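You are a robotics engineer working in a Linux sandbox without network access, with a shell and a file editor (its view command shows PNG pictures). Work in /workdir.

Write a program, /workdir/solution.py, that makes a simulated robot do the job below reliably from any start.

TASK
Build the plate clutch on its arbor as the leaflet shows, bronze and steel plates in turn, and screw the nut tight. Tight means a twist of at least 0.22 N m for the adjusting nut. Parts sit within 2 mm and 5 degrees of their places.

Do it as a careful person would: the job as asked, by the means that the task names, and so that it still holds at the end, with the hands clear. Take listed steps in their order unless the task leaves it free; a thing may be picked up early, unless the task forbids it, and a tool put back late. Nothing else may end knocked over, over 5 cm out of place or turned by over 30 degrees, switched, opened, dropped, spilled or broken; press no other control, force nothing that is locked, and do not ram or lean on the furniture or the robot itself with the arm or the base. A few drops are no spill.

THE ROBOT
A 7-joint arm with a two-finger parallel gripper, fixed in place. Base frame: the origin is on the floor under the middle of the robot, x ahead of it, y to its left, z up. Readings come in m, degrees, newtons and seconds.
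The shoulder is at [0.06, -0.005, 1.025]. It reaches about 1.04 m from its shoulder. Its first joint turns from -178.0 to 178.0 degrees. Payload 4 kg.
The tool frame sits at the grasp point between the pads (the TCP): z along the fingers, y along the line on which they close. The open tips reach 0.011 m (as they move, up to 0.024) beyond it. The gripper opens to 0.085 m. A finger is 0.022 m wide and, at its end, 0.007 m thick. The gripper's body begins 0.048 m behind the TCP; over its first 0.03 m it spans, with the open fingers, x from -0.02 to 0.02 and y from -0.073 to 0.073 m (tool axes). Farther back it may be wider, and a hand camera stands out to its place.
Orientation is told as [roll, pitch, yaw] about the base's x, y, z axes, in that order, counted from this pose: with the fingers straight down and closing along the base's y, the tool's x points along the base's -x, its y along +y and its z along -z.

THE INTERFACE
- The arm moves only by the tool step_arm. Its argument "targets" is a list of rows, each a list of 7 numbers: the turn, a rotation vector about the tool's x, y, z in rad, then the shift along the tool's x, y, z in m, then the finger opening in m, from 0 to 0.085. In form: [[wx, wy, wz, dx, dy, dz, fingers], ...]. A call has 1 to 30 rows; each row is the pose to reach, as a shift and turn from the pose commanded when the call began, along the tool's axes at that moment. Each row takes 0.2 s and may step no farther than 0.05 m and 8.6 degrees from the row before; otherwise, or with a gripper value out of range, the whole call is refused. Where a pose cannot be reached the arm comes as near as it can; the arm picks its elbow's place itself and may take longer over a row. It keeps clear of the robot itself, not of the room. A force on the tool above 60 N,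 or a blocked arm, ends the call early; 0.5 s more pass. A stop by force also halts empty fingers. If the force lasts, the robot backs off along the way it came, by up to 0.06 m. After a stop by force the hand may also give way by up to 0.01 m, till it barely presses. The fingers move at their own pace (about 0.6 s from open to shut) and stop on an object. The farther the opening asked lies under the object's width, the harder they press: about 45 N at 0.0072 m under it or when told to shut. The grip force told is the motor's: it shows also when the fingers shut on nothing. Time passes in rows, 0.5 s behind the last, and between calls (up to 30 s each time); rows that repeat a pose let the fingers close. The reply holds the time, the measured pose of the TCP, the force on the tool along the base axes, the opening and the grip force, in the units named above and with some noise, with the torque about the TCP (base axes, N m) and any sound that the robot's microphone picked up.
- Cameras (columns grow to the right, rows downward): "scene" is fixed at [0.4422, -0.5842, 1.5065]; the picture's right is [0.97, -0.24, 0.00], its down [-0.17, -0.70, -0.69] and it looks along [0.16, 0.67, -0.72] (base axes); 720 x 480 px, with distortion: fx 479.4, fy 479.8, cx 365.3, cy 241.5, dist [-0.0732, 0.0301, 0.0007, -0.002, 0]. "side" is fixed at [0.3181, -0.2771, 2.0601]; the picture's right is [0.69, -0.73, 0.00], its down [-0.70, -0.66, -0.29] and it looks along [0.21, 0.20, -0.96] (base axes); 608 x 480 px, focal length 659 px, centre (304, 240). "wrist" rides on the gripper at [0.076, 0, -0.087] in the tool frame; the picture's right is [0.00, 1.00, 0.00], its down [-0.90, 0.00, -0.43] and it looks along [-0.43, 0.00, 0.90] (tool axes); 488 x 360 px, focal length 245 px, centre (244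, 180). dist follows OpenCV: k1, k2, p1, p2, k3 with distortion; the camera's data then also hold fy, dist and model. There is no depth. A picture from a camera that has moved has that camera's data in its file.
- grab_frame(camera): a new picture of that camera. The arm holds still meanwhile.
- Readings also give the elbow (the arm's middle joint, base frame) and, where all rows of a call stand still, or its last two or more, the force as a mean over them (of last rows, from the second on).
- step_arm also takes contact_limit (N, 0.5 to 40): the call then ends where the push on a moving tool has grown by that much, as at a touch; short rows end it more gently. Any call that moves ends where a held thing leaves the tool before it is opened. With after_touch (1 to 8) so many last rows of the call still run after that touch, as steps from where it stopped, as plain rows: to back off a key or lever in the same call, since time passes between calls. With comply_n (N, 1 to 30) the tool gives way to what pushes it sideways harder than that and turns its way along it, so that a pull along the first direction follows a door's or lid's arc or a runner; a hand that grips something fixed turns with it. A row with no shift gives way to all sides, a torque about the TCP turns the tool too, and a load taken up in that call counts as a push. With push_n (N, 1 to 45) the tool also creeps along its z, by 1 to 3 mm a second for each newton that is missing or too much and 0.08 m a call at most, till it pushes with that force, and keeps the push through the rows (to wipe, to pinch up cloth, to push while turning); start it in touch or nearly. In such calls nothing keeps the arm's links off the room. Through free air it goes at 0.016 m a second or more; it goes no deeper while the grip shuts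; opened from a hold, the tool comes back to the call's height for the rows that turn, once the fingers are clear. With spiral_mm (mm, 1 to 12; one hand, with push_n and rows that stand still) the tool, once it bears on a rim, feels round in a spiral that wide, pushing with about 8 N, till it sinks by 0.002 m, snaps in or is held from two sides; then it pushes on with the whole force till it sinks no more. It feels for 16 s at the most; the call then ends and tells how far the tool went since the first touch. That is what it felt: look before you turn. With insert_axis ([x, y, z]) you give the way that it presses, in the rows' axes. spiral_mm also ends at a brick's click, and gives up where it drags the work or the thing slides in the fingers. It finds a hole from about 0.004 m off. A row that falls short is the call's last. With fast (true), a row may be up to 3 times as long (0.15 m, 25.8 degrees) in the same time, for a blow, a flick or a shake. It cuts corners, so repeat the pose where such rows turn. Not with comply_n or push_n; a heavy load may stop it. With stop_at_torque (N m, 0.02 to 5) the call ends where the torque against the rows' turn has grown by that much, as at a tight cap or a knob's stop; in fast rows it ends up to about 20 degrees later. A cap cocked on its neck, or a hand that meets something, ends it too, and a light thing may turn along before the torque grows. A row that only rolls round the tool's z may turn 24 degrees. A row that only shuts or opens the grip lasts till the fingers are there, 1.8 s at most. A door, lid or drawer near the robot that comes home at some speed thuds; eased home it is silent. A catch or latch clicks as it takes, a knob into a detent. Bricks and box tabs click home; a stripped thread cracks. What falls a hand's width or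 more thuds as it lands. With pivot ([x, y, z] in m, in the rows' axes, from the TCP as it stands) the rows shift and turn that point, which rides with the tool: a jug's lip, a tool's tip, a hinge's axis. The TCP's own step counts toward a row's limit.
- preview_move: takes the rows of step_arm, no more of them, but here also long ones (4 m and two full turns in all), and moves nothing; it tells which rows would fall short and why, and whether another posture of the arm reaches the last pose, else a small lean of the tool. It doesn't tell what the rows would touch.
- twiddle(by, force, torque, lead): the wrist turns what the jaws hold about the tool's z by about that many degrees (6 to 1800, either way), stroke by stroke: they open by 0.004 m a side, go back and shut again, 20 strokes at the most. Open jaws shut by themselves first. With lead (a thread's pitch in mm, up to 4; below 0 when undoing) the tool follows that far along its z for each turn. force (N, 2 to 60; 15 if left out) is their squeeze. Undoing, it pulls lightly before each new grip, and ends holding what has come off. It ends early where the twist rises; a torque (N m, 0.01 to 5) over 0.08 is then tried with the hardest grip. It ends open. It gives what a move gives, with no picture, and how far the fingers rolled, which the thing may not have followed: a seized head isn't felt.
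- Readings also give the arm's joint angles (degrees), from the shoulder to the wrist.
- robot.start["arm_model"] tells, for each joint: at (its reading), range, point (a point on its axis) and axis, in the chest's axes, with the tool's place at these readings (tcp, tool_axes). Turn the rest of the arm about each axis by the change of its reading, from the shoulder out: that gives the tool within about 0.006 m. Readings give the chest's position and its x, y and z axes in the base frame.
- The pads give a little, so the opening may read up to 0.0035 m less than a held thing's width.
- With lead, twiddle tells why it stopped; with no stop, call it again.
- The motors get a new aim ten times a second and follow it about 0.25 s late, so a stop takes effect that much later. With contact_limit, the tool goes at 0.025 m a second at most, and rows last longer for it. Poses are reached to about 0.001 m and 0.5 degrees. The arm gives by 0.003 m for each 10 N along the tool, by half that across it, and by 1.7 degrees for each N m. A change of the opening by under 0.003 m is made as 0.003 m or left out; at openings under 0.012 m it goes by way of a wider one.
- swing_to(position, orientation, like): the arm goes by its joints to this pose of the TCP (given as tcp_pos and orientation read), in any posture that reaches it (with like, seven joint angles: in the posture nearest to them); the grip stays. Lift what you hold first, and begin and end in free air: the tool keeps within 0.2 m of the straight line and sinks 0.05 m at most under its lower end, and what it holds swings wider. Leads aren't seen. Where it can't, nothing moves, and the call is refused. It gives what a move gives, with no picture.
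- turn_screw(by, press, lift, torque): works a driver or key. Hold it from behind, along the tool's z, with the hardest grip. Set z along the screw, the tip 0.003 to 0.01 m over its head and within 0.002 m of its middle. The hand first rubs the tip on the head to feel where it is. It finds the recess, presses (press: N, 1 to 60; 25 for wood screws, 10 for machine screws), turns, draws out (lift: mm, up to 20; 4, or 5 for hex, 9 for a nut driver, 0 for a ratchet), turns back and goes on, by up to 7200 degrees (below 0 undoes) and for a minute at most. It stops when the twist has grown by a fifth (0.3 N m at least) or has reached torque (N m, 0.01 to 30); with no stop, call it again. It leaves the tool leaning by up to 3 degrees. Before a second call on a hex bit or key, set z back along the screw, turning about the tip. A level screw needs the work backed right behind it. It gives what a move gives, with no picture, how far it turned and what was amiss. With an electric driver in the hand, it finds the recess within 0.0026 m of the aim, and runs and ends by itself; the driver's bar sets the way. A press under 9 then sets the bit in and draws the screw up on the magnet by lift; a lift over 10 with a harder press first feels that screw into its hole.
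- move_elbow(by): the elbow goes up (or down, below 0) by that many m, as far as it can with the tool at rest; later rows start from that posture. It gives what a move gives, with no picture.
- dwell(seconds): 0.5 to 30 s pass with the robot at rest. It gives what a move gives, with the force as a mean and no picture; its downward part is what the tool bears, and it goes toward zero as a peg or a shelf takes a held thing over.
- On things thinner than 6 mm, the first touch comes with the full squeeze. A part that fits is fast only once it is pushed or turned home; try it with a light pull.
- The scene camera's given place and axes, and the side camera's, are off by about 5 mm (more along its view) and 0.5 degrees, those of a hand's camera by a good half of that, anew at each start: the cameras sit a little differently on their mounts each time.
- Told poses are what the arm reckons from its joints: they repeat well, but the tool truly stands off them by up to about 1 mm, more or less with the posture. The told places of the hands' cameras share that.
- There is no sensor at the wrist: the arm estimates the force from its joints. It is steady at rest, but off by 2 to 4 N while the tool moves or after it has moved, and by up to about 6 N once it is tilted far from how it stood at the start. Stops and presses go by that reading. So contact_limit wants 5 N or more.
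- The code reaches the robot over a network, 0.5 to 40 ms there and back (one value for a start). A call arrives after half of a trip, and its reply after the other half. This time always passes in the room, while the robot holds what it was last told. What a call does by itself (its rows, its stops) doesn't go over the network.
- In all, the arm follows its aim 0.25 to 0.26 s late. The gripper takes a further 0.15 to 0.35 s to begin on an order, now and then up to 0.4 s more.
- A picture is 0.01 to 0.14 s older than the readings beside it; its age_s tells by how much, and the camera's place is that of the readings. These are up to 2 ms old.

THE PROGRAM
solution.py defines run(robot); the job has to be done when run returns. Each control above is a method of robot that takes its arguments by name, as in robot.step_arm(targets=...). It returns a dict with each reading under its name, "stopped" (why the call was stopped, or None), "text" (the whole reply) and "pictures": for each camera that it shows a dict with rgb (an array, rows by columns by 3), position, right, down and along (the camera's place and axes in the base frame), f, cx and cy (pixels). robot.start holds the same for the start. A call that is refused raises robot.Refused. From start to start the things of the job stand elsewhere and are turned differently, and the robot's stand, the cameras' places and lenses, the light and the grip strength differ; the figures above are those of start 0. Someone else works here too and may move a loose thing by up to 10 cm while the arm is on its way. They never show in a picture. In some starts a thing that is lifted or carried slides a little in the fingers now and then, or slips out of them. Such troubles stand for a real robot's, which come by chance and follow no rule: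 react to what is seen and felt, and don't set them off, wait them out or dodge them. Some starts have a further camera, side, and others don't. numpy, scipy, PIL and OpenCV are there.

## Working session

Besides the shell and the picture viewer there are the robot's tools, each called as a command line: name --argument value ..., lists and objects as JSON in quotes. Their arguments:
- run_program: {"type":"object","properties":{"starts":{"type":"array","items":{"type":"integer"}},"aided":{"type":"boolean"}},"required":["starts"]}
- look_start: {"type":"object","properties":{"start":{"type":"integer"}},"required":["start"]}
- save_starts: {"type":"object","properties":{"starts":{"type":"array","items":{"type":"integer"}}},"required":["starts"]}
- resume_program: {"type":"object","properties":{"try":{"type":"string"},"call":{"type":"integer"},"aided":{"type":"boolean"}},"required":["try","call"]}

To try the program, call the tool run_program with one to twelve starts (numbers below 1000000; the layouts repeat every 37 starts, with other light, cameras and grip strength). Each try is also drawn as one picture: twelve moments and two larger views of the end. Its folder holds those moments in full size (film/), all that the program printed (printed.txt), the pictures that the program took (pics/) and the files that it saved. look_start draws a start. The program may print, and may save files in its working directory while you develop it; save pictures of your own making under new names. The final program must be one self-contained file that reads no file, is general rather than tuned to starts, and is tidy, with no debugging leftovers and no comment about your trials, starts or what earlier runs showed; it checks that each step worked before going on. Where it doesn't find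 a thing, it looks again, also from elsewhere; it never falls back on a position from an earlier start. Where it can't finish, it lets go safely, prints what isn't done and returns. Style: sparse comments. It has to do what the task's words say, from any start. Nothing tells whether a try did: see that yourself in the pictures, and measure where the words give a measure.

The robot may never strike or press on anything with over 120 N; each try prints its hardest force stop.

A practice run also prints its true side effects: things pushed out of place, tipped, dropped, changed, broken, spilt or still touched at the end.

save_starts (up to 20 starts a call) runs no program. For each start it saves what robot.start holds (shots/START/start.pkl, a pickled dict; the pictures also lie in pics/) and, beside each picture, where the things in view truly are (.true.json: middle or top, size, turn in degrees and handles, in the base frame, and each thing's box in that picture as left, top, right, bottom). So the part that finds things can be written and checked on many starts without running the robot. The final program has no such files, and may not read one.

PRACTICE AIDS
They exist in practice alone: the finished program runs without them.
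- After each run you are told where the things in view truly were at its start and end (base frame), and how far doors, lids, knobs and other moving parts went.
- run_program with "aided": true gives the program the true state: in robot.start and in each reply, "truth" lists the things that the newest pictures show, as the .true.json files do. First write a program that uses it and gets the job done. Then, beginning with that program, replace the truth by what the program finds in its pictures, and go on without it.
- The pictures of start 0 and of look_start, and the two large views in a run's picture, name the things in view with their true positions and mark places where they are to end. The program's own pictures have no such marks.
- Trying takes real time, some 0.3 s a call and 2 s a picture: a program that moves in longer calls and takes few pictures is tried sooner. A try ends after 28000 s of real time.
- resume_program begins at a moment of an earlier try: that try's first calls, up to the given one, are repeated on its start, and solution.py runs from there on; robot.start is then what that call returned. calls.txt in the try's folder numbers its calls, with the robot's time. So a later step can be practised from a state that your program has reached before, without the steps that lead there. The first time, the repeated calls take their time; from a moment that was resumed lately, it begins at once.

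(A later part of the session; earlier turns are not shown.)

run_program --starts '[63,65,68,69,73,75,76,77,78,79,80,81]' --aided true

```text
start 63: the program ran to its end; ended at 840 s after 683 calls; force stops 0; side effects: clutch nut on the floor; picture: runs/051_start63/film.png
truly, at the start (base frame, m): clutch washer middle [0.488, 0.23, 0.761], turned -90.0 degrees; clutch drum middle [0.709, -0.014, 0.762], turned 38.0 degrees; clutch hub middle [0.724, -0.145, 0.756], turned -141.0 degrees; bronze clutch plate middle [0.58, 0.25, 0.761], turned -90.0 degrees; steel clutch plate middle [0.58, -0.24, 0.761], turned -73.0 degrees; bronze clutch plate middle [0.58, 0.158, 0.761], turned -68.0 degrees; steel clutch plate middle [0.58, -0.325, 0.761], turned -39.0 degrees; bronze clutch plate middle [0.672, 0.25, 0.761], turned -46.0 degrees; steel clutch plate middle [0.67, -0.24, 0.761], turned -5.0 degrees; bronze clutch plate middle [0.672, 0.158, 0.761], turned -24.0 degrees; pressure plate middle [0.584, 0.067, 0.745], turned 111.0 degrees; thrust collar middle [0.67, -0.325, 0.761], turned -90.0 degrees; adjusting nut middle [0.738, -0.273, 0.747], turned -21.0 degrees
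truly, at the end (base frame, m): clutch washer middle [0.625, -0.04, 0.764], turned -91.0 degrees; clutch drum middle [0.625, -0.04, 0.788], turned 90.0 degrees; clutch hub middle [0.625, -0.04, 0.794], turned -90.0 degrees; bronze clutch plate middle [0.625, -0.04, 0.804], turned -180.0 degrees; steel clutch plate middle [0.625, -0.04, 0.784], turned -89.0 degrees; bronze clutch plate middle [0.626, -0.04, 0.78], turned -90.0 degrees; steel clutch plate middle [0.625, -0.04, 0.792], turned -90.0 degrees; bronze clutch plate middle [0.625, -0.04, 0.788], turned -90.0 degrees; steel clutch plate middle [0.625, -0.04, 0.8], turned -90.0 degrees; bronze clutch plate middle [0.625, -0.04, 0.796], turned 0.0 degrees; pressure plate middle [0.625, -0.04, 0.811], turned 30.0 degrees; thrust collar middle [0.625, -0.04, 0.819], turned -90.0 degrees; adjusting nut middle [0.818, -1.244, 0.017], turned 133.0 degrees; clutch leaflet middle [0.917, -0.083, 0.873], turned -83.0 degrees; flanged bush middle [0.625, -0.52, 0.751], turned -90.0 degrees; short gear shaft middle [0.705, -0.527, 0.78], turned -90.0 degrees
bronze plate: test drop 0/8
steel plate: test drop 6/8
bronze plate: test drop 5/14
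steel plate: test drop 0/6
adjusting nut: test drop 0/3
Stopped: the adjusting nut was not found. Not done: adjusting nut.

start 65: the program ran to its end; ended at 916 s after 649 calls; force stops 0; side effects: none; picture: runs/051_start65/film.png
truly, at the start (base frame, m): clutch washer middle [0.538, 0.33, 0.761], turned -90.0 degrees; clutch drum middle [0.568, 0.019, 0.762], turned 57.0 degrees; clutch hub middle [0.531, 0.389, 0.756], turned -151.0 degrees; bronze clutch plate middle [0.63, 0.35, 0.761], turned -90.0 degrees; steel clutch plate middle [0.63, -0.14, 0.761], turned -73.0 degrees; bronze clutch plate middle [0.63, 0.258, 0.761], turned -68.0 degrees; steel clutch plate middle [0.63, -0.225, 0.761], turned -39.0 degrees; bronze clutch plate middle [0.722, 0.35, 0.761], turned -46.0 degrees; steel clutch plate middle [0.72, -0.14, 0.761], turned -5.0 degrees; bronze clutch plate middle [0.722, 0.258, 0.761], turned -24.0 degrees; pressure plate middle [0.51, -0.135, 0.745], turned 153.0 degrees; thrust collar middle [0.72, -0.225, 0.761], turned -90.0 degrees; adjusting nut middle [0.743, -0.029, 0.747], turned 133.0 degrees
truly, at the end (base frame, m): clutch washer middle [0.675, 0.06, 0.764], turned -75.0 degrees; clutch drum middle [0.675, 0.06, 0.788], turned 90.0 degrees; clutch hub middle [0.675, 0.06, 0.794], turned -150.0 degrees; bronze clutch plate middle [0.676, 0.06, 0.788], turned -91.0 degrees; steel clutch plate middle [0.675, 0.06, 0.8], turned -151.0 degrees; bronze clutch plate middle [0.675, 0.06, 0.78], turned -90.0 degrees; steel clutch plate middle [0.675, 0.06, 0.792], turned -29.0 degrees; bronze clutch plate middle [0.675, 0.061, 0.804], turned -91.0 degrees; steel clutch plate middle [0.675, 0.06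, 0.784], turned -30.0 degrees; bronze clutch plate middle [0.675, 0.06, 0.796], turned -1.0 degrees; pressure plate middle [0.675, 0.06, 0.811], turned 150.0 degrees; thrust collar middle [0.675, 0.059, 0.819], turned -91.0 degrees; adjusting nut middle [0.675, 0.06, 0.828], turned 49.0 degrees; clutch leaflet middle [0.969, 0.111, 0.873], turned -91.0 degrees
washer: test drop 0/8
steel plate: test drop 2/6
steel plate: test drop 3/7
pressure plate: test drop 2/7
The clutch is built and its nut is tight.

start 68: the program ran to its end; ended at 1149 s after 872 calls; force stops 0; side effects: none; picture: runs/051_start68/film.png
truly, at the start (base frame, m): clutch washer middle [0.488, 0.13, 0.761], turned -90.0 degrees; clutch drum middle [0.526, -0.057, 0.762], turned 14.0 degrees; clutch hub middle [0.608, -0.212, 0.756], turned 145.0 degrees; bronze clutch plate middle [0.58, 0.15, 0.761], turned -90.0 degrees; steel clutch plate middle [0.58, -0.34, 0.761], turned -73.0 degrees; bronze clutch plate middle [0.58, 0.058, 0.761], turned -68.0 degrees; steel clutch plate middle [0.58, -0.425, 0.761], turned -39.0 degrees; bronze clutch plate middle [0.672, 0.15, 0.761], turned -46.0 degrees; steel clutch plate middle [0.67, -0.34, 0.761], turned -5.0 degrees; bronze clutch plate middle [0.672, 0.058, 0.761], turned -24.0 degrees; pressure plate middle [0.759, -0.207, 0.745], turned -123.0 degrees; thrust collar middle [0.67, -0.425, 0.761], turned -90.0 degrees; adjusting nut middle [0.715, -0.282, 0.747], turned 92.0 degrees
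truly, at the end (base frame, m): clutch washer middle [0.625, -0.14, 0.764], turned -91.0 degrees; clutch drum middle [0.625, -0.14, 0.788], turned 0.0 degrees; clutch hub middle [0.625, -0.14, 0.794], turned 89.0 degrees; bronze clutch plate middle [0.625, -0.14, 0.796], turned -91.0 degrees; steel clutch plate middle [0.625, -0.14, 0.784], turned -91.0 degrees; bronze clutch plate middle [0.626, -0.14, 0.788], turned -1.0 degrees; steel clutch plate middle [0.625, -0.14, 0.8], turned 30.0 degrees; bronze clutch plate middle [0.625, -0.14, 0.78], turned -90.0 degrees; steel clutch plate middle [0.625, -0.14, 0.792], turned -31.0 degrees; bronze clutch plate middle [0.625, -0.141, 0.804], turned -1.0 degrees; pressure plate middle [0.625, -0.14, 0.811], turned -90.0 degrees; thrust collar middle [0.624, -0.14, 0.818], turned -90.0 degrees; adjusting nut middle [0.625, -0.14, 0.828], turned -16.0 degrees; clutch leaflet middle [0.92, -0.075, 0.873], turned -88.0 degrees
bronze plate: test drop 2/6
steel plate: test drop 2/8
pressure plate: test drop 2/4
adjusting nut: it slipped out of the fingers
adjusting nut: the fingers missed it
The clutch is built and its nut is tight.

start 69: the program ran to its end; ended at 521 s after 430 calls; force stops 0; side effects: clutch plate on the floor; picture: runs/051_start69/film.png
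truly, at the start (base frame, m): clutch washer middle [0.438, 0.23, 0.761], turned -90.0 degrees; clutch drum middle [0.463, -0.028, 0.762], turned -100.0 degrees; clutch hub middle [0.693, -0.11, 0.756], turned 137.0 degrees; bronze clutch plate middle [0.53, 0.25, 0.761], turned -90.0 degrees; steel clutch plate middle [0.53, -0.24, 0.761], turned -73.0 degrees; bronze clutch plate middle [0.53, 0.158, 0.761], turned -68.0 degrees; steel clutch plate middle [0.53, -0.325, 0.761], turned -39.0 degrees; bronze clutch plate middle [0.622, 0.25, 0.761], turned -46.0 degrees; steel clutch plate middle [0.62, -0.24, 0.761], turned -5.0 degrees; bronze clutch plate middle [0.622, 0.158, 0.761], turned -24.0 degrees; pressure plate middle [0.548, -0.434, 0.745], turned 61.0 degrees; thrust collar middle [0.62, -0.325, 0.761], turned -90.0 degrees; adjusting nut middle [0.485, -0.142, 0.747], turned -113.0 degrees
truly, at the end (base frame, m): clutch washer middle [0.575, -0.04, 0.764], turned -90.0 degrees; clutch drum middle [0.575, -0.04, 0.788], turned -90.0 degrees; clutch hub middle [0.575, -0.04, 0.794], turned -150.0 degrees; bronze clutch plate middle [0.576, -0.04, 0.788], turned 180.0 degrees; steel clutch plate middle [0.161, 0.511, 0.011], turned -115.0 degrees; bronze clutch plate middle [0.576, -0.04, 0.796], turned 0.0 degrees; steel clutch plate middle [0.575, -0.041, 0.792], turned -31.0 degrees; bronze clutch plate middle [0.575, -0.041, 0.78], turned -90.0 degrees; steel clutch plate middle [0.575, -0.04, 0.784], turned -30.0 degrees; bronze clutch plate middle [0.622, 0.158, 0.761], turned -24.0 degrees; pressure plate middle [0.548, -0.434, 0.745], turned 61.0 degrees; thrust collar middle [0.62, -0.325, 0.761], turned -90.0 degrees; adjusting nut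 middle [0.485, -0.142, 0.747], turned -113.0 degrees
bronze plate: test drop 4/6
steel plate: test drop 3/6
bronze plate: test drop 6/8
Stopped: the steel plate was not found. Not done: steel plate, bronze plate, pressure plate, thrust collar, adjusting nut.

start 73: the program ran to its end; ended at 1349 s after 938 calls; force stops 0; side effects: none; picture: runs/051_start73/film.png
truly, at the start (base frame, m): clutch washer middle [0.488, 0.18, 0.761], turned -90.0 degrees; clutch drum middle [0.654, 0.012, 0.762], turned -17.0 degrees; clutch hub middle [0.805, 0.196, 0.756], turned -146.0 degrees; bronze clutch plate middle [0.58, 0.2, 0.761], turned -90.0 degrees; steel clutch plate middle [0.58, -0.29, 0.761], turned -73.0 degrees; bronze clutch plate middle [0.58, 0.108, 0.761], turned -68.0 degrees; steel clutch plate middle [0.58, -0.375, 0.761], turned -39.0 degrees; bronze clutch plate middle [0.672, 0.2, 0.761], turned -46.0 degrees; steel clutch plate middle [0.67, -0.29, 0.761], turned -5.0 degrees; bronze clutch plate middle [0.672, 0.108, 0.761], turned -24.0 degrees; pressure plate middle [0.677, -0.459, 0.745], turned 134.0 degrees; thrust collar middle [0.67, -0.375, 0.761], turned -90.0 degrees; adjusting nut middle [0.529, -0.07, 0.747], turned -165.0 degrees
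truly, at the end (base frame, m): clutch washer middle [0.625, -0.09, 0.764], turned -90.0 degrees; clutch drum middle [0.625, -0.09, 0.788], turned 0.0 degrees; clutch hub middle [0.625, -0.09, 0.794], turned -151.0 degrees; bronze clutch plate middle [0.625, -0.09, 0.78], turned -90.0 degrees; steel clutch plate middle [0.625, -0.09, 0.784], turned -91.0 degrees; bronze clutch plate middle [0.625, -0.091, 0.788], turned -91.0 degrees; steel clutch plate middle [0.625, -0.09, 0.792], turned 90.0 degrees; bronze clutch plate middle [0.626, -0.09, 0.804], turned -90.0 degrees; steel clutch plate middle [0.625, -0.09, 0.8], turned 29.0 degrees; bronze clutch plate middle [0.626, -0.09, 0.796], turned -1.0 degrees; pressure plate middle [0.624, -0.091, 0.811], turned 89.0 degrees; thrust collar middle [0.625, -0.09, 0.818], turned -91.0 degrees; adjusting nut middle [0.625, -0.09, 0.828], turned 135.0 degrees; clutch leaflet middle [0.924, -0.061, 0.873], turned -102.0 degrees
drum: test drop 0/3
hub: test drop 2/4
bronze plate: test drop 0/6
steel plate: test drop 3/8
steel plate: the fingers missed it
steel plate: test drop 2/4
steel plate: it slipped out of the fingers
pressure plate: test drop 5/10
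adjusting nut: test drop 0/3
The clutch is built and its nut is tight.

start 75: the program ran to its end; ended at 1313 s after 1023 calls; force stops 0; side effects: none; picture: runs/051_start75/film.png
truly, at the start (base frame, m): clutch washer middle [0.588, 0.33, 0.761], turned -90.0 degrees; clutch drum middle [0.612, 0.059, 0.762], turned -83.0 degrees; clutch hub middle [0.579, 0.395, 0.756], turned -139.0 degrees; bronze clutch plate middle [0.68, 0.35, 0.761], turned -90.0 degrees; steel clutch plate middle [0.68, -0.14, 0.761], turned -73.0 degrees; bronze clutch plate middle [0.68, 0.258, 0.761], turned -68.0 degrees; steel clutch plate middle [0.68, -0.225, 0.761], turned -39.0 degrees; bronze clutch plate middle [0.772, 0.35, 0.761], turned -46.0 degrees; steel clutch plate middle [0.77, -0.14, 0.761], turned -5.0 degrees; bronze clutch plate middle [0.772, 0.258, 0.761], turned -24.0 degrees; pressure plate middle [0.578, 0.175, 0.745], turned -139.0 degrees; thrust collar middle [0.77, -0.225, 0.761], turned -90.0 degrees; adjusting nut middle [0.744, -0.062, 0.747], turned 138.0 degrees
truly, at the end (base frame, m): clutch washer middle [0.725, 0.06, 0.764], turned -90.0 degrees; clutch drum middle [0.725, 0.06, 0.788], turned -90.0 degrees; clutch hub middle [0.725, 0.06, 0.794], turned -150.0 degrees; bronze clutch plate middle [0.725, 0.06, 0.788], turned -90.0 degrees; steel clutch plate middle [0.725, 0.06, 0.784], turned -90.0 degrees; bronze clutch plate middle [0.725, 0.06, 0.78], turned 0.0 degrees; steel clutch plate middle [0.725, 0.06, 0.792], turned -28.0 degrees; bronze clutch plate middle [0.725, 0.06, 0.804], turned -91.0 degrees; steel clutch plate middle [0.725, 0.059, 0.8], turned 89.0 degrees; bronze clutch plate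 middle [0.725, 0.06, 0.796], turned 0.0 degrees; pressure plate middle [0.725, 0.06, 0.811], turned -151.0 degrees; thrust collar middle [0.724, 0.06, 0.819], turned -18.0 degrees; adjusting nut middle [0.725, 0.06, 0.828], turned -56.0 degrees; clutch leaflet middle [1.021, 0.127, 0.873], turned -78.0 degrees
hub: the fingers missed it
hub: test drop 3/10
hub: it slipped out of the fingers
bronze plate: test drop 0/6
thrust collar: test drop 6/8
thrust collar: it slipped out of the fingers
thrust collar: it slipped out of the fingers
adjusting nut: test drop 2/4
adjusting nut: it slipped out of the fingers
adjusting nut: it slipped out of the fingers
The clutch is built and its nut is tight.

start 76: the program ran to its end; ended at 1476 s after 1124 calls; force stops 1, the hardest at 61 N; side effects: none; picture: runs/051_start76/film.png
truly, at the start (base frame, m): clutch washer middle [0.488, 0.23, 0.761], turned -90.0 degrees; clutch drum middle [0.517, -0.028, 0.762], turned -18.0 degrees; clutch hub middle [0.702, -0.087, 0.756], turned -33.0 degrees; bronze clutch plate middle [0.58, 0.25, 0.761], turned -90.0 degrees; steel clutch plate middle [0.58, -0.24, 0.761], turned -73.0 degrees; bronze clutch plate middle [0.58, 0.158, 0.761], turned -68.0 degrees; steel clutch plate middle [0.58, -0.325, 0.761], turned -39.0 degrees; bronze clutch plate middle [0.672, 0.25, 0.761], turned -46.0 degrees; steel clutch plate middle [0.67, -0.24, 0.761], turned -5.0 degrees; bronze clutch plate middle [0.672, 0.158, 0.761], turned -24.0 degrees; pressure plate middle [0.557, -0.377, 0.745], turned 161.0 degrees; thrust collar middle [0.67, -0.325, 0.761], turned -90.0 degrees; adjusting nut middle [0.502, -0.143, 0.747], turned 128.0 degrees
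truly, at the end (base frame, m): clutch washer middle [0.625, -0.04, 0.764], turned -90.0 degrees; clutch drum middle [0.625, -0.04, 0.788], turned -90.0 degrees; clutch hub middle [0.625, -0.04, 0.794], turned 150.0 degrees; bronze clutch plate middle [0.624, -0.04, 0.804], turned 0.0 degrees; steel clutch plate middle [0.625, -0.04, 0.8], turned 150.0 degrees; bronze clutch plate middle [0.625, -0.04, 0.796], turned -179.0 degrees; steel clutch plate middle [0.625, -0.04, 0.792], turned -30.0 degrees; bronze clutch plate middle [0.625, -0.04, 0.788], turned -90.0 degrees; steel clutch plate middle [0.625, -0.04, 0.784], turned -30.0 degrees; bronze clutch plate middle [0.625, -0.04, 0.78], turned 0.0 degrees; pressure plate middle [0.624, -0.04, 0.811], turned -29.0 degrees; thrust collar middle [0.666, -0.32, 0.763], turned -97.0 degrees; adjusting nut middle [0.502, -0.143, 0.747], turned 128.0 degrees; clutch leaflet middle [0.926, -0.005, 0.873], turned -100.0 degrees
hub: test drop 2/8
bronze plate: test drop 1/6
steel plate: test drop 1/6
bronze plate: the fingers missed it
steel plate: test drop 6/8
steel plate: it slipped out of the fingers
bronze plate: test drop 0/7
bronze plate: the fingers met something on the way down
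steel plate: the fingers missed it
bronze plate: test drop 2/14
thrust collar: it slipped out of the fingers
thrust collar: stopped in row 3: the force on the tool passed its limit at 61 N (the readings are from after the stop); the commanded pose is now the measured one
thrust collar: the arm fell short
thrust collar: the arm fell short
thrust collar: the arm fell short
thrust collar: the arm fell short
thrust collar: the arm fell short
thrust collar: the arm fell short
thrust collar: the arm fell short
thrust collar: the arm fell short
Stopped: the thrust collar could not be put on. Not done: thrust collar, adjusting nut.

start 77: the program ran to its end; ended at 961 s after 693 calls; force stops 0; side effects: none; picture: runs/051_start77/film.png
truly, at the start (base frame, m): clutch washer middle [0.488, 0.18, 0.761], turned -90.0 degrees; clutch drum middle [0.705, -0.059, 0.762], turned 118.0 degrees; clutch hub middle [0.568, -0.224, 0.756], turned -102.0 degrees; bronze clutch plate middle [0.58, 0.2, 0.761], turned -90.0 degrees; steel clutch plate middle [0.58, -0.29, 0.761], turned -73.0 degrees; bronze clutch plate middle [0.58, 0.108, 0.761], turned -68.0 degrees; steel clutch plate middle [0.58, -0.375, 0.761], turned -39.0 degrees; bronze clutch plate middle [0.672, 0.2, 0.761], turned -46.0 degrees; steel clutch plate middle [0.67, -0.29, 0.761], turned -5.0 degrees; bronze clutch plate middle [0.672, 0.108, 0.761], turned -24.0 degrees; pressure plate middle [0.521, -0.062, 0.745], turned -105.0 degrees; thrust collar middle [0.67, -0.375, 0.761], turned -90.0 degrees; adjusting nut middle [0.522, -0.464, 0.747], turned 63.0 degrees; gear spacer middle [0.545, -0.6, 0.748], turned -90.0 degrees; flanged bush middle [0.625, -0.57, 0.751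], turned -90.0 degrees
truly, at the end (base frame, m): clutch washer middle [0.625, -0.09, 0.764], turned -90.0 degrees; clutch drum middle [0.625, -0.09, 0.788], turned 90.0 degrees; clutch hub middle [0.625, -0.09, 0.794], turned -90.0 degrees; bronze clutch plate middle [0.625, -0.09, 0.788], turned -89.0 degrees; steel clutch plate middle [0.625, -0.09, 0.784], turned -89.0 degrees; bronze clutch plate middle [0.625, -0.09, 0.796], turned 91.0 degrees; steel clutch plate middle [0.625, -0.09, 0.792], turned -29.0 degrees; bronze clutch plate middle [0.626, -0.09, 0.78], turned -89.0 degrees; steel clutch plate middle [0.626, -0.09, 0.799], turned -30.0 degrees; bronze clutch plate middle [0.626, -0.09, 0.803], turned 0.0 degrees; pressure plate middle [0.625, -0.09, 0.811], turned -90.0 degrees; thrust collar middle [0.626, -0.09, 0.818], turned -91.0 degrees; adjusting nut middle [0.625, -0.09, 0.828], turned 40.0 degrees; clutch leaflet middle [0.92, -0.056, 0.873], turned -98.0 degrees
hub: the fingers missed it
bronze plate: test drop 3/6
bronze plate: it slipped out of the fingers
pressure plate: it slipped out of the fingers
adjusting nut: test drop 0/4
The clutch is built and its nut is tight.

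start 78: the program ran to its end; ended at 144 s after 102 calls; force stops 0; side effects: none; picture: runs/051_start78/film.png
truly, at the start (base frame, m): clutch washer middle [0.538, 0.28, 0.761], turned -90.0 degrees; clutch drum middle [0.555, 0.118, 0.762], turned -72.0 degrees; clutch hub middle [0.805, 0.179, 0.756], turned 61.0 degrees; bronze clutch plate middle [0.63, 0.3, 0.761], turned -90.0 degrees; steel clutch plate middle [0.63, -0.19, 0.761], turned -73.0 degrees; bronze clutch plate middle [0.63, 0.208, 0.761], turned -68.0 degrees; steel clutch plate middle [0.63, -0.275, 0.761], turned -39.0 degrees; bronze clutch plate middle [0.722, 0.3, 0.761], turned -46.0 degrees; steel clutch plate middle [0.72, -0.19, 0.761], turned -5.0 degrees; bronze clutch plate middle [0.722, 0.208, 0.761], turned -24.0 degrees; pressure plate middle [0.524, -0.238, 0.745], turned 31.0 degrees; thrust collar middle [0.72, -0.275, 0.761], turned -90.0 degrees; adjusting nut middle [0.759, -0.102, 0.747], turned -54.0 degrees
truly, at the end (base frame, m): clutch washer middle [0.584, 0.14, 0.757], turned -94.0 degrees; clutch drum middle [0.555, 0.117, 0.762], turned -72.0 degrees; clutch hub middle [0.805, 0.179, 0.756], turned 61.0 degrees; bronze clutch plate middle [0.63, 0.3, 0.761], turned -90.0 degrees; steel clutch plate middle [0.63, -0.19, 0.761], turned -73.0 degrees; bronze clutch plate middle [0.63, 0.208, 0.761], turned -68.0 degrees; steel clutch plate middle [0.63, -0.275, 0.761], turned -39.0 degrees; bronze clutch plate middle [0.722, 0.3, 0.761], turned -46.0 degrees; steel clutch plate middle [0.72, -0.19, 0.761], turned -5.0 degrees; bronze clutch plate middle [0.722, 0.208, 0.761], turned -24.0 degrees; pressure plate middle [0.524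, -0.238, 0.745], turned 31.0 degrees; thrust collar middle [0.72, -0.275, 0.761], turned -90.0 degrees; adjusting nut middle [0.759, -0.102, 0.747], turned -54.0 degrees
washer: test drop 0/8
Stopped: the washer was not found. Not done: washer, drum, hub, bronze plate, steel plate, bronze plate, steel plate, bronze plate, steel plate, bronze plate, pressure plate, thrust collar, adjusting nut.

start 79: the program ran to its end; ended at 965 s after 690 calls; force stops 0; side effects: none; picture: runs/051_start79/film.png
truly, at the start (base frame, m): clutch washer middle [0.438, 0.33, 0.761], turned -90.0 degrees; clutch drum middle [0.538, -0.062, 0.762], turned 95.0 degrees; clutch hub middle [0.58, 0.134, 0.756], turned 63.0 degrees; bronze clutch plate middle [0.53, 0.35, 0.761], turned -90.0 degrees; steel clutch plate middle [0.53, -0.14, 0.761], turned -73.0 degrees; bronze clutch plate middle [0.53, 0.258, 0.761], turned -68.0 degrees; steel clutch plate middle [0.53, -0.225, 0.761], turned -39.0 degrees; bronze clutch plate middle [0.622, 0.35, 0.761], turned -46.0 degrees; steel clutch plate middle [0.62, -0.14, 0.761], turned -5.0 degrees; bronze clutch plate middle [0.622, 0.258, 0.761], turned -24.0 degrees; pressure plate middle [0.508, 0.074, 0.745], turned 150.0 degrees; thrust collar middle [0.62, -0.225, 0.761], turned -90.0 degrees; adjusting nut middle [0.434, -0.272, 0.747], turned -116.0 degrees
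truly, at the end (base frame, m): clutch washer middle [0.575, 0.06, 0.764], turned -90.0 degrees; clutch drum middle [0.575, 0.06, 0.788], turned 90.0 degrees; clutch hub middle [0.575, 0.06, 0.794], turned 150.0 degrees; bronze clutch plate middle [0.575, 0.061, 0.796], turned -90.0 degrees; steel clutch plate middle [0.575, 0.06, 0.784], turned -90.0 degrees; bronze clutch plate middle [0.575, 0.06, 0.788], turned 179.0 degrees; steel clutch plate middle [0.576, 0.06, 0.792], turned -30.0 degrees; bronze clutch plate middle [0.575, 0.06, 0.803], turned -91.0 degrees; steel clutch plate middle [0.575, 0.06, 0.799], turned -30.0 degrees; bronze clutch plate middle [0.575, 0.059, 0.78], turned -90.0 degrees; pressure plate middle [0.575, 0.06, 0.811], turned 28.0 degrees; thrust collar middle [0.574, 0.06, 0.818], turned -90.0 degrees; adjusting nut middle [0.575, 0.06, 0.828], turned 92.0 degrees; clutch leaflet middle [0.818, 0.072, 0.873], turned -91.0 degrees
bronze plate: test drop 4/6
bronze plate: test drop 4/8
bronze plate: it slipped out of the fingers
pressure plate: test drop 0/2
pressure plate: it slipped out of the fingers
adjusting nut: test drop 2/10
The clutch is built and its nut is tight.

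start 80: the program ran to its end; ended at 1389 s after 996 calls; force stops 0; side effects: none; picture: runs/051_start80/film.png
truly, at the start (base frame, m): clutch washer middle [0.588, 0.18, 0.761], turned -90.0 degrees; clutch drum middle [0.564, -0.002, 0.762], turned 68.0 degrees; clutch hub middle [0.551, -0.106, 0.756], turned 122.0 degrees; bronze clutch plate middle [0.68, 0.2, 0.761], turned -90.0 degrees; steel clutch plate middle [0.68, -0.29, 0.761], turned -73.0 degrees; bronze clutch plate middle [0.68, 0.108, 0.761], turned -68.0 degrees; steel clutch plate middle [0.68, -0.375, 0.761], turned -39.0 degrees; bronze clutch plate middle [0.772, 0.2, 0.761], turned -46.0 degrees; steel clutch plate middle [0.77, -0.29, 0.761], turned -5.0 degrees; bronze clutch plate middle [0.772, 0.108, 0.761], turned -24.0 degrees; pressure plate middle [0.622, -0.397, 0.745], turned -72.0 degrees; thrust collar middle [0.77, -0.375, 0.761], turned -90.0 degrees; adjusting nut middle [0.728, -0.182, 0.747], turned 18.0 degrees
truly, at the end (base frame, m): clutch washer middle [0.725, -0.09, 0.764], turned -90.0 degrees; clutch drum middle [0.725, -0.09, 0.788], turned 90.0 degrees; clutch hub middle [0.725, -0.09, 0.794], turned -30.0 degrees; bronze clutch plate middle [0.726, -0.09, 0.788], turned -91.0 degrees; steel clutch plate middle [0.725, -0.09, 0.784], turned -89.0 degrees; bronze clutch plate middle [0.726, -0.09, 0.796], turned 0.0 degrees; steel clutch plate middle [0.725, -0.091, 0.792], turned -32.0 degrees; bronze clutch plate middle [0.725, -0.09, 0.804], turned 179.0 degrees; steel clutch plate middle [0.725, -0.09, 0.8], turned 30.0 degrees; bronze clutch plate middle [0.725, -0.09, 0.78], turned 0.0 degrees; pressure plate middle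 [0.725, -0.091, 0.811], turned -30.0 degrees; thrust collar middle [0.725, -0.09, 0.818], turned -9.0 degrees; adjusting nut middle [0.725, -0.09, 0.828], turned -83.0 degrees; clutch leaflet middle [0.993, 0.007, 0.873], turned -107.0 degrees
drum: test drop 0/5
hub: it slipped out of the fingers
hub: test drop 2/5
bronze plate: test drop 4/6
bronze plate: it slipped out of the fingers
bronze plate: test drop 2/4
bronze plate: test drop 6/8
thrust collar: test drop 4/8
adjusting nut: test drop 1/6
The clutch is built and its nut is tight.

start 81: the program ran to its end; ended at 939 s after 657 calls; force stops 0; side effects: none; picture: runs/051_start81/film.png
truly, at the start (base frame, m): clutch washer middle [0.488, 0.33, 0.761], turned -90.0 degrees; clutch drum middle [0.529, 0.143, 0.762], turned -14.0 degrees; clutch hub middle [0.725, -0.155, 0.756], turned 1.0 degrees; bronze clutch plate middle [0.58, 0.35, 0.761], turned -90.0 degrees; steel clutch plate middle [0.58, -0.14, 0.761], turned -73.0 degrees; bronze clutch plate middle [0.58, 0.258, 0.761], turned -68.0 degrees; steel clutch plate middle [0.58, -0.225, 0.761], turned -39.0 degrees; bronze clutch plate middle [0.672, 0.35, 0.761], turned -46.0 degrees; steel clutch plate middle [0.67, -0.14, 0.761], turned -5.0 degrees; bronze clutch plate middle [0.672, 0.258, 0.761], turned -24.0 degrees; pressure plate middle [0.503, -0.057, 0.745], turned 63.0 degrees; thrust collar middle [0.67, -0.225, 0.761], turned -90.0 degrees; adjusting nut middle [0.615, -0.059, 0.747], turned 129.0 degrees; gear spacer middle [0.545, -0.45, 0.748], turned -90.0 degrees
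truly, at the end (base frame, m): clutch washer middle [0.625, 0.06, 0.764], turned -89.0 degrees; clutch drum middle [0.625, 0.06, 0.788], turned 0.0 degrees; clutch hub middle [0.625, 0.06, 0.794], turned -30.0 degrees; bronze clutch plate middle [0.625, 0.061, 0.796], turned -90.0 degrees; steel clutch plate middle [0.625, 0.06, 0.784], turned -89.0 degrees; bronze clutch plate middle [0.626, 0.06, 0.788], turned 1.0 degrees; steel clutch plate middle [0.625, 0.06, 0.792], turned -29.0 degrees; bronze clutch plate middle [0.625, 0.059, 0.78], turned -90.0 degrees; steel clutch plate middle [0.625, 0.06, 0.8], turned 30.0 degrees; bronze clutch plate middle [0.626, 0.06, 0.803], turned 0.0 degrees; pressure plate middle [0.625, 0.06, 0.811], turned 29.0 degrees; thrust collar middle [0.625, 0.06, 0.818], turned -91.0 degrees; adjusting nut middle [0.625, 0.06, 0.828], turned -2.0 degrees; clutch leaflet middle [0.902, 0.014, 0.873], turned -106.0 degrees
drum: the fingers missed it
bronze plate: test drop 2/6
bronze plate: test drop 3/12
steel plate: test drop 0/11
The clutch is built and its nut is tight.
```

```bash
cd /workdir; awk '/INSTALL thrust/,0' runs/051_start76/log.txt | cut -c1-230 | head -60
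```

```text
INSTALL thrust collar
thrust collar #161 score 0.37 grip 34.9 t996 p[582.9, 158.0, 779.3] h0 l0 F[0.8, 5.7, 4.6] o35.2 J [34, 51, 30, 86, -30, 51, 6]
    stop: stopped in row 3: the held thing left the tool; the commanded pose is  t999 p[582.6, 153.0, 817.0] h0 l1 F[-0.1, 1.8, 3.2] o0.0
  TRUE_DRUM #162 [-90.0] t1003 p[623.9, -41.1, 864.2] h0 l0 F[2.0, 2.4, 1.2] o85.1
survey 169 0.7392000000000001 [624.3, -40.4, 739.2] -0.1 [('adj', 0.88), ('thr', 0.61), ('thr', 0.59), ('thr', 0.59), ('thr', 0.57), ('thr', 0.56)]
  EXAMINE #170 thrust collar (np.float64(0.5), [579.7, 157.6, 749.2], 'err [-86.3, 477.6, -11.8] yaw 0.0 tilt 0.0/41')
thrust collar #171 score 0.56 grip 34.4 t1042 p[583.0, 157.2, 774.0] h-15 l15 F[-0.6, 3.8, 6.2] o34.8 J [44, 48, 36, 101, -38, 29, -4]
    stop: stopped in row 3: the force on the tool passed its limit at 61 N (the  t1044 p[583.1, 157.4, 774.5] h-15 l15 F[1.7, 3.7, 1.6] o34.8
    stop: stopped in row 3: the force on the tool changed by as much as was aske t1046 p[583.1, 157.3, 774.4] h-14 l15 F[-0.2, 2.8, 4.2] o34.8
  TRUE_DRUM #172 [-90.0] t1051 p[621.9, -41.1, 865.9] h-0 l1 F[0.7, 4.1, 1.6] o84.7
survey 179 0.7392000000000001 [624.3, -40.4, 739.2] -0.1 [('adj', 0.87), ('thr', 0.61), ('thr', 0.58), ('thr', 0.57), ('thr', 0.56), ('thr', 0.56)]
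  EXAMINE #180 thrust collar (np.float64(0.5), [579.5, 157.7, 749.2], 'err [-86.5, 477.7, -11.8] yaw 0.0 tilt 0.0/41')
thrust collar #181 score 0.55 grip 35.2 t1090 p[580.8, 160.0, 773.9] h60 l15 F[0.8, 2.2, 6.0] o34.8 J [16, 45, 9, 98, -35, 32, 78]
  TRUE_DRUM #182 [-90.0] t1101 p[624.0, -40.3, 902.2] h0 l1 F[0.6, 2.4, -0.3] o85.1
survey 189 0.7392000000000001 [624.3, -40.4, 739.2] -0.1 [('adj', 0.87), ('thr', 0.6), ('thr', 0.58), ('thr', 0.57), ('thr', 0.57), ('thr', 0.46)]
  EXAMINE #190 thrust collar (np.float64(0.5), [579.5, 157.9, 749.2], 'err [-86.5, 477.9, -11.8] yaw 0.0 tilt 0.0/41')
thrust collar #191 score 0.53 grip 35.2 t1143 p[580.7, 160.2, 773.6] h75 l15 F[2.3, 4.1, 2.3] o34.8 J [13, 46, 5, 94, -30, 37, 90]
  TRUE_DRUM #192 [-90.0] t1164 p[618.6, -41.2, 899.1] h-45 l1 F[1.5, 2.2, 1.7] o10.0
survey 199 0.7392000000000001 [624.3, -40.4, 739.2] -0.1 [('adj', 0.87), ('thr', 0.61), ('thr', 0.59), ('thr', 0.57), ('thr', 0.57), ('thr', 0.46)]
  EXAMINE #200 thrust collar (np.float64(0.53), [579.4, 157.7, 749.2], 'err [-86.6, 477.7, -11.8] yaw 0.0 tilt 0.0/41')
thrust collar #201 score 0.51 grip 35.2 t1202 p[581.1, 160.1, 774.0] h60 l15 F[-1.3, 2.6, 1.4] o34.8 J [16, 45, 8, 98, -33, 32, 77]
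  TRUE_DRUM #202 [-90.0] t1222 p[623.2, -38.5, 898.6] h-44 l1 F[1.3, 0.9, 0.9] o10.0
survey 209 0.7392000000000001 [624.3, -40.4, 739.2] -0.1 [('adj', 0.88), ('thr', 0.6), ('thr', 0.59), ('thr', 0.58), ('thr', 0.51), ('thr', 0.47)]
  EXAMINE #210 thrust collar (np.float64(0.49), [579.5, 157.8, 749.2], 'err [-86.5, 477.8, -11.8] yaw 0.0 tilt 0.0/41')
thrust collar #211 score 0.53 grip 34.8 t1264 p[580.5, 160.4, 773.8] h75 l15 F[0.9, 2.5, 4.4] o34.8 J [13, 46, 6, 94, -32, 37, 91]
  TRUE_DRUM #212 [-90.0] t1275 p[619.8, -40.8, 901.4] h-1 l1 F[2.6, 1.8, 2.1] o85.1
survey 219 0.7392000000000001 [624.3, -40.4, 739.2] -0.1 [('adj', 0.87), ('thr', 0.6), ('thr', 0.59), ('thr', 0.57), ('thr', 0.57), ('thr', 0.45)]
  EXAMINE #220 thrust collar (np.float64(0.52), [579.4, 158.0, 749.2], 'err [-86.6, 478.0, -11.8] yaw 0.0 tilt 0.0/41')
thrust collar #221 score 0.53 grip 35.4 t1312 p[580.4, 160.6, 774.1] h75 l15 F[2.7, 2.4, 1.0] o34.8 J [12, 46, 5, 94, -30, 37, 89]
  TRUE_DRUM #222 [-90.0] t1323 p[618.0, -40.5, 900.3] h-1 l1 F[1.3, 1.1, 3.0] o84.7
survey 229 0.7392000000000001 [624.3, -40.4, 739.2] -0.1 [('adj', 0.88), ('thr', 0.59), ('thr', 0.58), ('thr', 0.58), ('thr', 0.56), ('thr', 0.46)]
  EXAMINE #230 thrust collar (np.float64(0.5), [579.6, 157.8, 749.2], 'err [-86.4, 477.8, -11.8] yaw 0.0 tilt 0.0/41')
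thrust collar #231 score 0.52 grip 34.6 t1362 p[582.3, 158.7, 773.7] h15 l15 F[-0.7, 0.8, 4.2] o34.8 J [32, 45, 23, 103, -39, 25, 32]
  TRUE_DRUM #232 [-90.0] t1380 p[625.5, -41.6, 899.6] h46 l1 F[0.4, 0.2, 1.2] o10.0
survey 239 0.7392000000000001 [624.3, -40.4, 739.2] -0.1 [('adj', 0.86), ('thr', 0.6), ('thr', 0.58), ('thr', 0.58), ('thr', 0.57), ('thr', 0.56)]
  EXAMINE #240 thrust collar (np.float64(0.52), [579.3, 157.7, 749.2], 'err [-86.7, 477.7, -11.8] yaw 0.0 tilt 0.0/41')
thrust collar #241 score 0.52 grip 34.3 t1417 p[580.5, 160.5, 773.9] h75 l15 F[1.0, 4.1, 2.5] o34.8 J [13, 46, 6, 94, -30, 37, 90]
  TRUE_DRUM #242 [-90.0] t1428 p[618.3, -41.2, 901.5] h-1 l1 F[1.2, 1.5, 1.7] o85.1
survey 249 0.7392000000000001 [624.3, -40.4, 739.2] -0.1 [('adj', 0.87), ('thr', 0.6), ('thr', 0.58), ('thr', 0.58), ('thr', 0.5), ('thr', 0.46)]
  EXAMINE #250 thrust collar (np.float64(0.5), [579.5, 157.8, 749.2], 'err [-86.5, 477.8, -11.8] yaw 0.0 tilt 0.0/41')
thrust collar #251 score 0.51 grip 34.8 t1466 p[580.4, 160.2, 774.0] h75 l15 F[-2.6, 1.6, 3.2] o34.8 J [13, 46, 7, 94, -31, 38, 90]
```

```bash
cd /workdir && cut -c1-200 runs/051_start78/log.txt; cat sh.py
```

```text
    stop: stopped in row 13: the force on the tool changed by as much as was ask t31 p[675.4, 9.7, 854.2] h-0 l0 F[-0.1, -0.6, -0.1] o0.0
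survey 12 0.7396 [674.6, 9.8, 739.6] 0.3 [('was', 0.88), ('ste', 0.87), ('ste', 0.86), ('ste', 0.81), ('thr', 0.8), ('bro', 0.78), ('bro', 0.77), ('adj', 0.75), ('bro', 0.73), ('pre', 0.72), ('bro', 0
INSTALL washer
washer #12 score 0.90 grip 32.7 t59 p[538.2, 279.2, 778.9] h-0 l0 F[-0.4, -0.9, -2.1] o37.8 J [32, 49, 3, 83, -3, 48, -28]
survey 19 0.7396 [674.6, 9.8, 739.6] 0.3 [('ste', 0.87), ('ste', 0.85), ('ste', 0.84), ('thr', 0.82), ('bro', 0.78), ('bro', 0.76), ('adj', 0.75), ('bro', 0.73), ('pre', 0.72), ('bro', 0.71), ('hub', 
  EXAMINE #20 washer None
survey 27 0.7396 [674.6, 9.8, 739.6] 0.3 [('thr', 0.89), ('ste', 0.84), ('ste', 0.83), ('ste', 0.81), ('bro', 0.74), ('bro', 0.73), ('adj', 0.73), ('pre', 0.73), ('bro', 0.71), ('bro', 0.67), ('hub', 
  EXAMINE #28 washer None
  EXAMINE #30 washer None
survey 37 0.7396 [674.6, 9.8, 739.6] 0.3 [('ste', 0.9), ('thr', 0.88), ('ste', 0.84), ('ste', 0.8), ('bro', 0.79), ('pre', 0.73), ('bro', 0.73), ('bro', 0.71), ('bro', 0.7), ('adj', 0.67), ('dru', 0.5
  EXAMINE #38 washer None
exec(open('dev.py').read())
d=loadrun(sys.argv[1]); ims=[]
for i in sys.argv[2:]:
    v=mkview(d['pics'][int(i)],d['mount']); ims.append(label(raw(v),i))
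sheet(ims,min(3,len(ims)),'v/a.png')
```

```bash
cd /workdir && python3 sh.py 051_start76 161 164 165 169 170 171; cat dev.py
```

```text
import pickle,glob,sys,os
for f in sorted(glob.glob('/workdir/src/[a-y]_*.py')): exec(compile(open(f).read(),f,'exec'))
def ori(o): return Rotation.from_euler('xyz',o,degrees=True).as_matrix()@np.diag([-1.,1,-1])
def loadv(f,mount):
    d=pickle.load(open(f,'rb')); st=d['state']; tool=Pose(np.array(st['tcp_pos']),ori(st['orientation']))
    hand=[tool(s) for s in hand_solids(st['opening'])] if 'hand_solids' in globals() else []
    v=View(d['pictures']['wrist'],mount,hand); v.tool=tool; v.truth=d.get('truth'); v.state=st
    return v
def overlay(v,items,sc=4,half=70,centre=None,mask=False):
    c=np.round(v.project(items[0][1].p if centre is None else centre)).astype(int)
    M=np.float32([[-sc,0,sc*(c[0]+half)],[0,-sc,sc*(c[1]+half)]])
    rgb=v.rgb[...,::-1].copy()
    if mask: rgb[...,2]+=60*(1-v.clear)
    im=cv2.warpAffine(np.clip(rgb,0,255).astype(np.uint8),M,(2*half*sc,2*half*sc),flags=cv2.INTER_CUBIC)
    for sh,pose in items:
        _,uv,n=v.trace(sh,pose)
        for q in uv@M[:,:2].T+M[:,2]: cv2.circle(im,(int(round(q[0])),int(round(q[1]))),1,(255,0,255),-1)
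    return im
def sheet(ims,cols,out):
    ims=list(ims)
    while len(ims)%cols: ims.append(ims[0]*0)
    cv2.imwrite(out,np.vstack([np.hstack(ims[i:i+cols]) for i in range(0,len(ims),cols)]))
def label(im,t): cv2.putText(im,t,(3,14),0,0.5,(0,255,255),1); return im
def arbor_truth(s):
    import json
    for f in glob.glob(f'/workdir/shots/{s%37}/pics/*.true.json'):
        d=json.load(open(f)); d=d if isinstance(d,list) else d.get('things',list(d.values())[0])
        for t in d:
            if t['name']=='clutch washer': return np.round((np.array(t['centre'][:2])+[0.137,-0.27])/0.005)*0.005
np.set_printoptions(suppress=True,linewidth=200,precision=2)
KN={'washer':WASHER,'drum':DRUM,'hub':HUB,'b':BRONZE,'s':STEEL,'press':PRESSURE,'collar':COLLAR,'nut':NUT}
TN={'clutch washer':WASHER,'clutch drum':DRUM,'clutch hub':HUB,'bronze clutch plate':BRONZE,'steel clutch plate':STEEL,'pressure plate':PRESSURE,'thrust collar':COLLAR,'adjusting nut':NUT}
NAMES='washer drum hub b0 s1 b2 s3 b4 s5 b6 press collar nut'.split()
def kn(n): return KN.get(n) or KN[n[0]]
def tpose(t): return level(*t['centre'][:2],t['foot_top_z'][0],t['yaw']-90)
def calib(s):
    m=np.zeros(6); V=[loadv(f'/workdir/runs/010_start{s}/cal{i}.pkl',m) for i in range(4)]; P=level(*arbor_truth(s),0.74)
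    ms=[.003]*3+[.008]*3
    P=refine(V,ARBOR,P,[.002,.002,.0001,0,0,.01],ms,(8,7,6,5,4,3,3,2,2,1.5,1.5,1.5))
    return m,P
def cals(): return pickle.load(open('/workdir/cal.pkl','rb'))
def mkview(d,mount):
    st=d['state']; tool=Pose(np.array(st['tcp_pos']),ori(st['orientation']))
    v=View(d['pictures']['wrist'],mount,[tool(s) for s in hand_solids(st['opening'])]); v.tool=tool; v.truth=d.get('truth'); v.state=st
    return v
def raw(v): return np.ascontiguousarray(v.rgb[::-1,::-1,::-1]).astype(np.uint8)
def alltruth(pics):
    T={}
    for p in pics:
        for t in p['truth'] or []: T[(t['name'],round(t['centre'][0],2),round(t['centre'][1],2))]=t
    return list(T.values())
KINDS={k.name:k for k,_ in STACK}
def loadrun(r):
    d=pickle.load(open(f'/workdir/runs/{r}/log.pkl','rb')); return d
def truthof(v,part,near):
    T=[t for t in v.truth or [] if TN.get(t['name']) is part]
    return min(T,key=lambda t:np.linalg.norm(np.array(t['centre'])-near),default=None)
```

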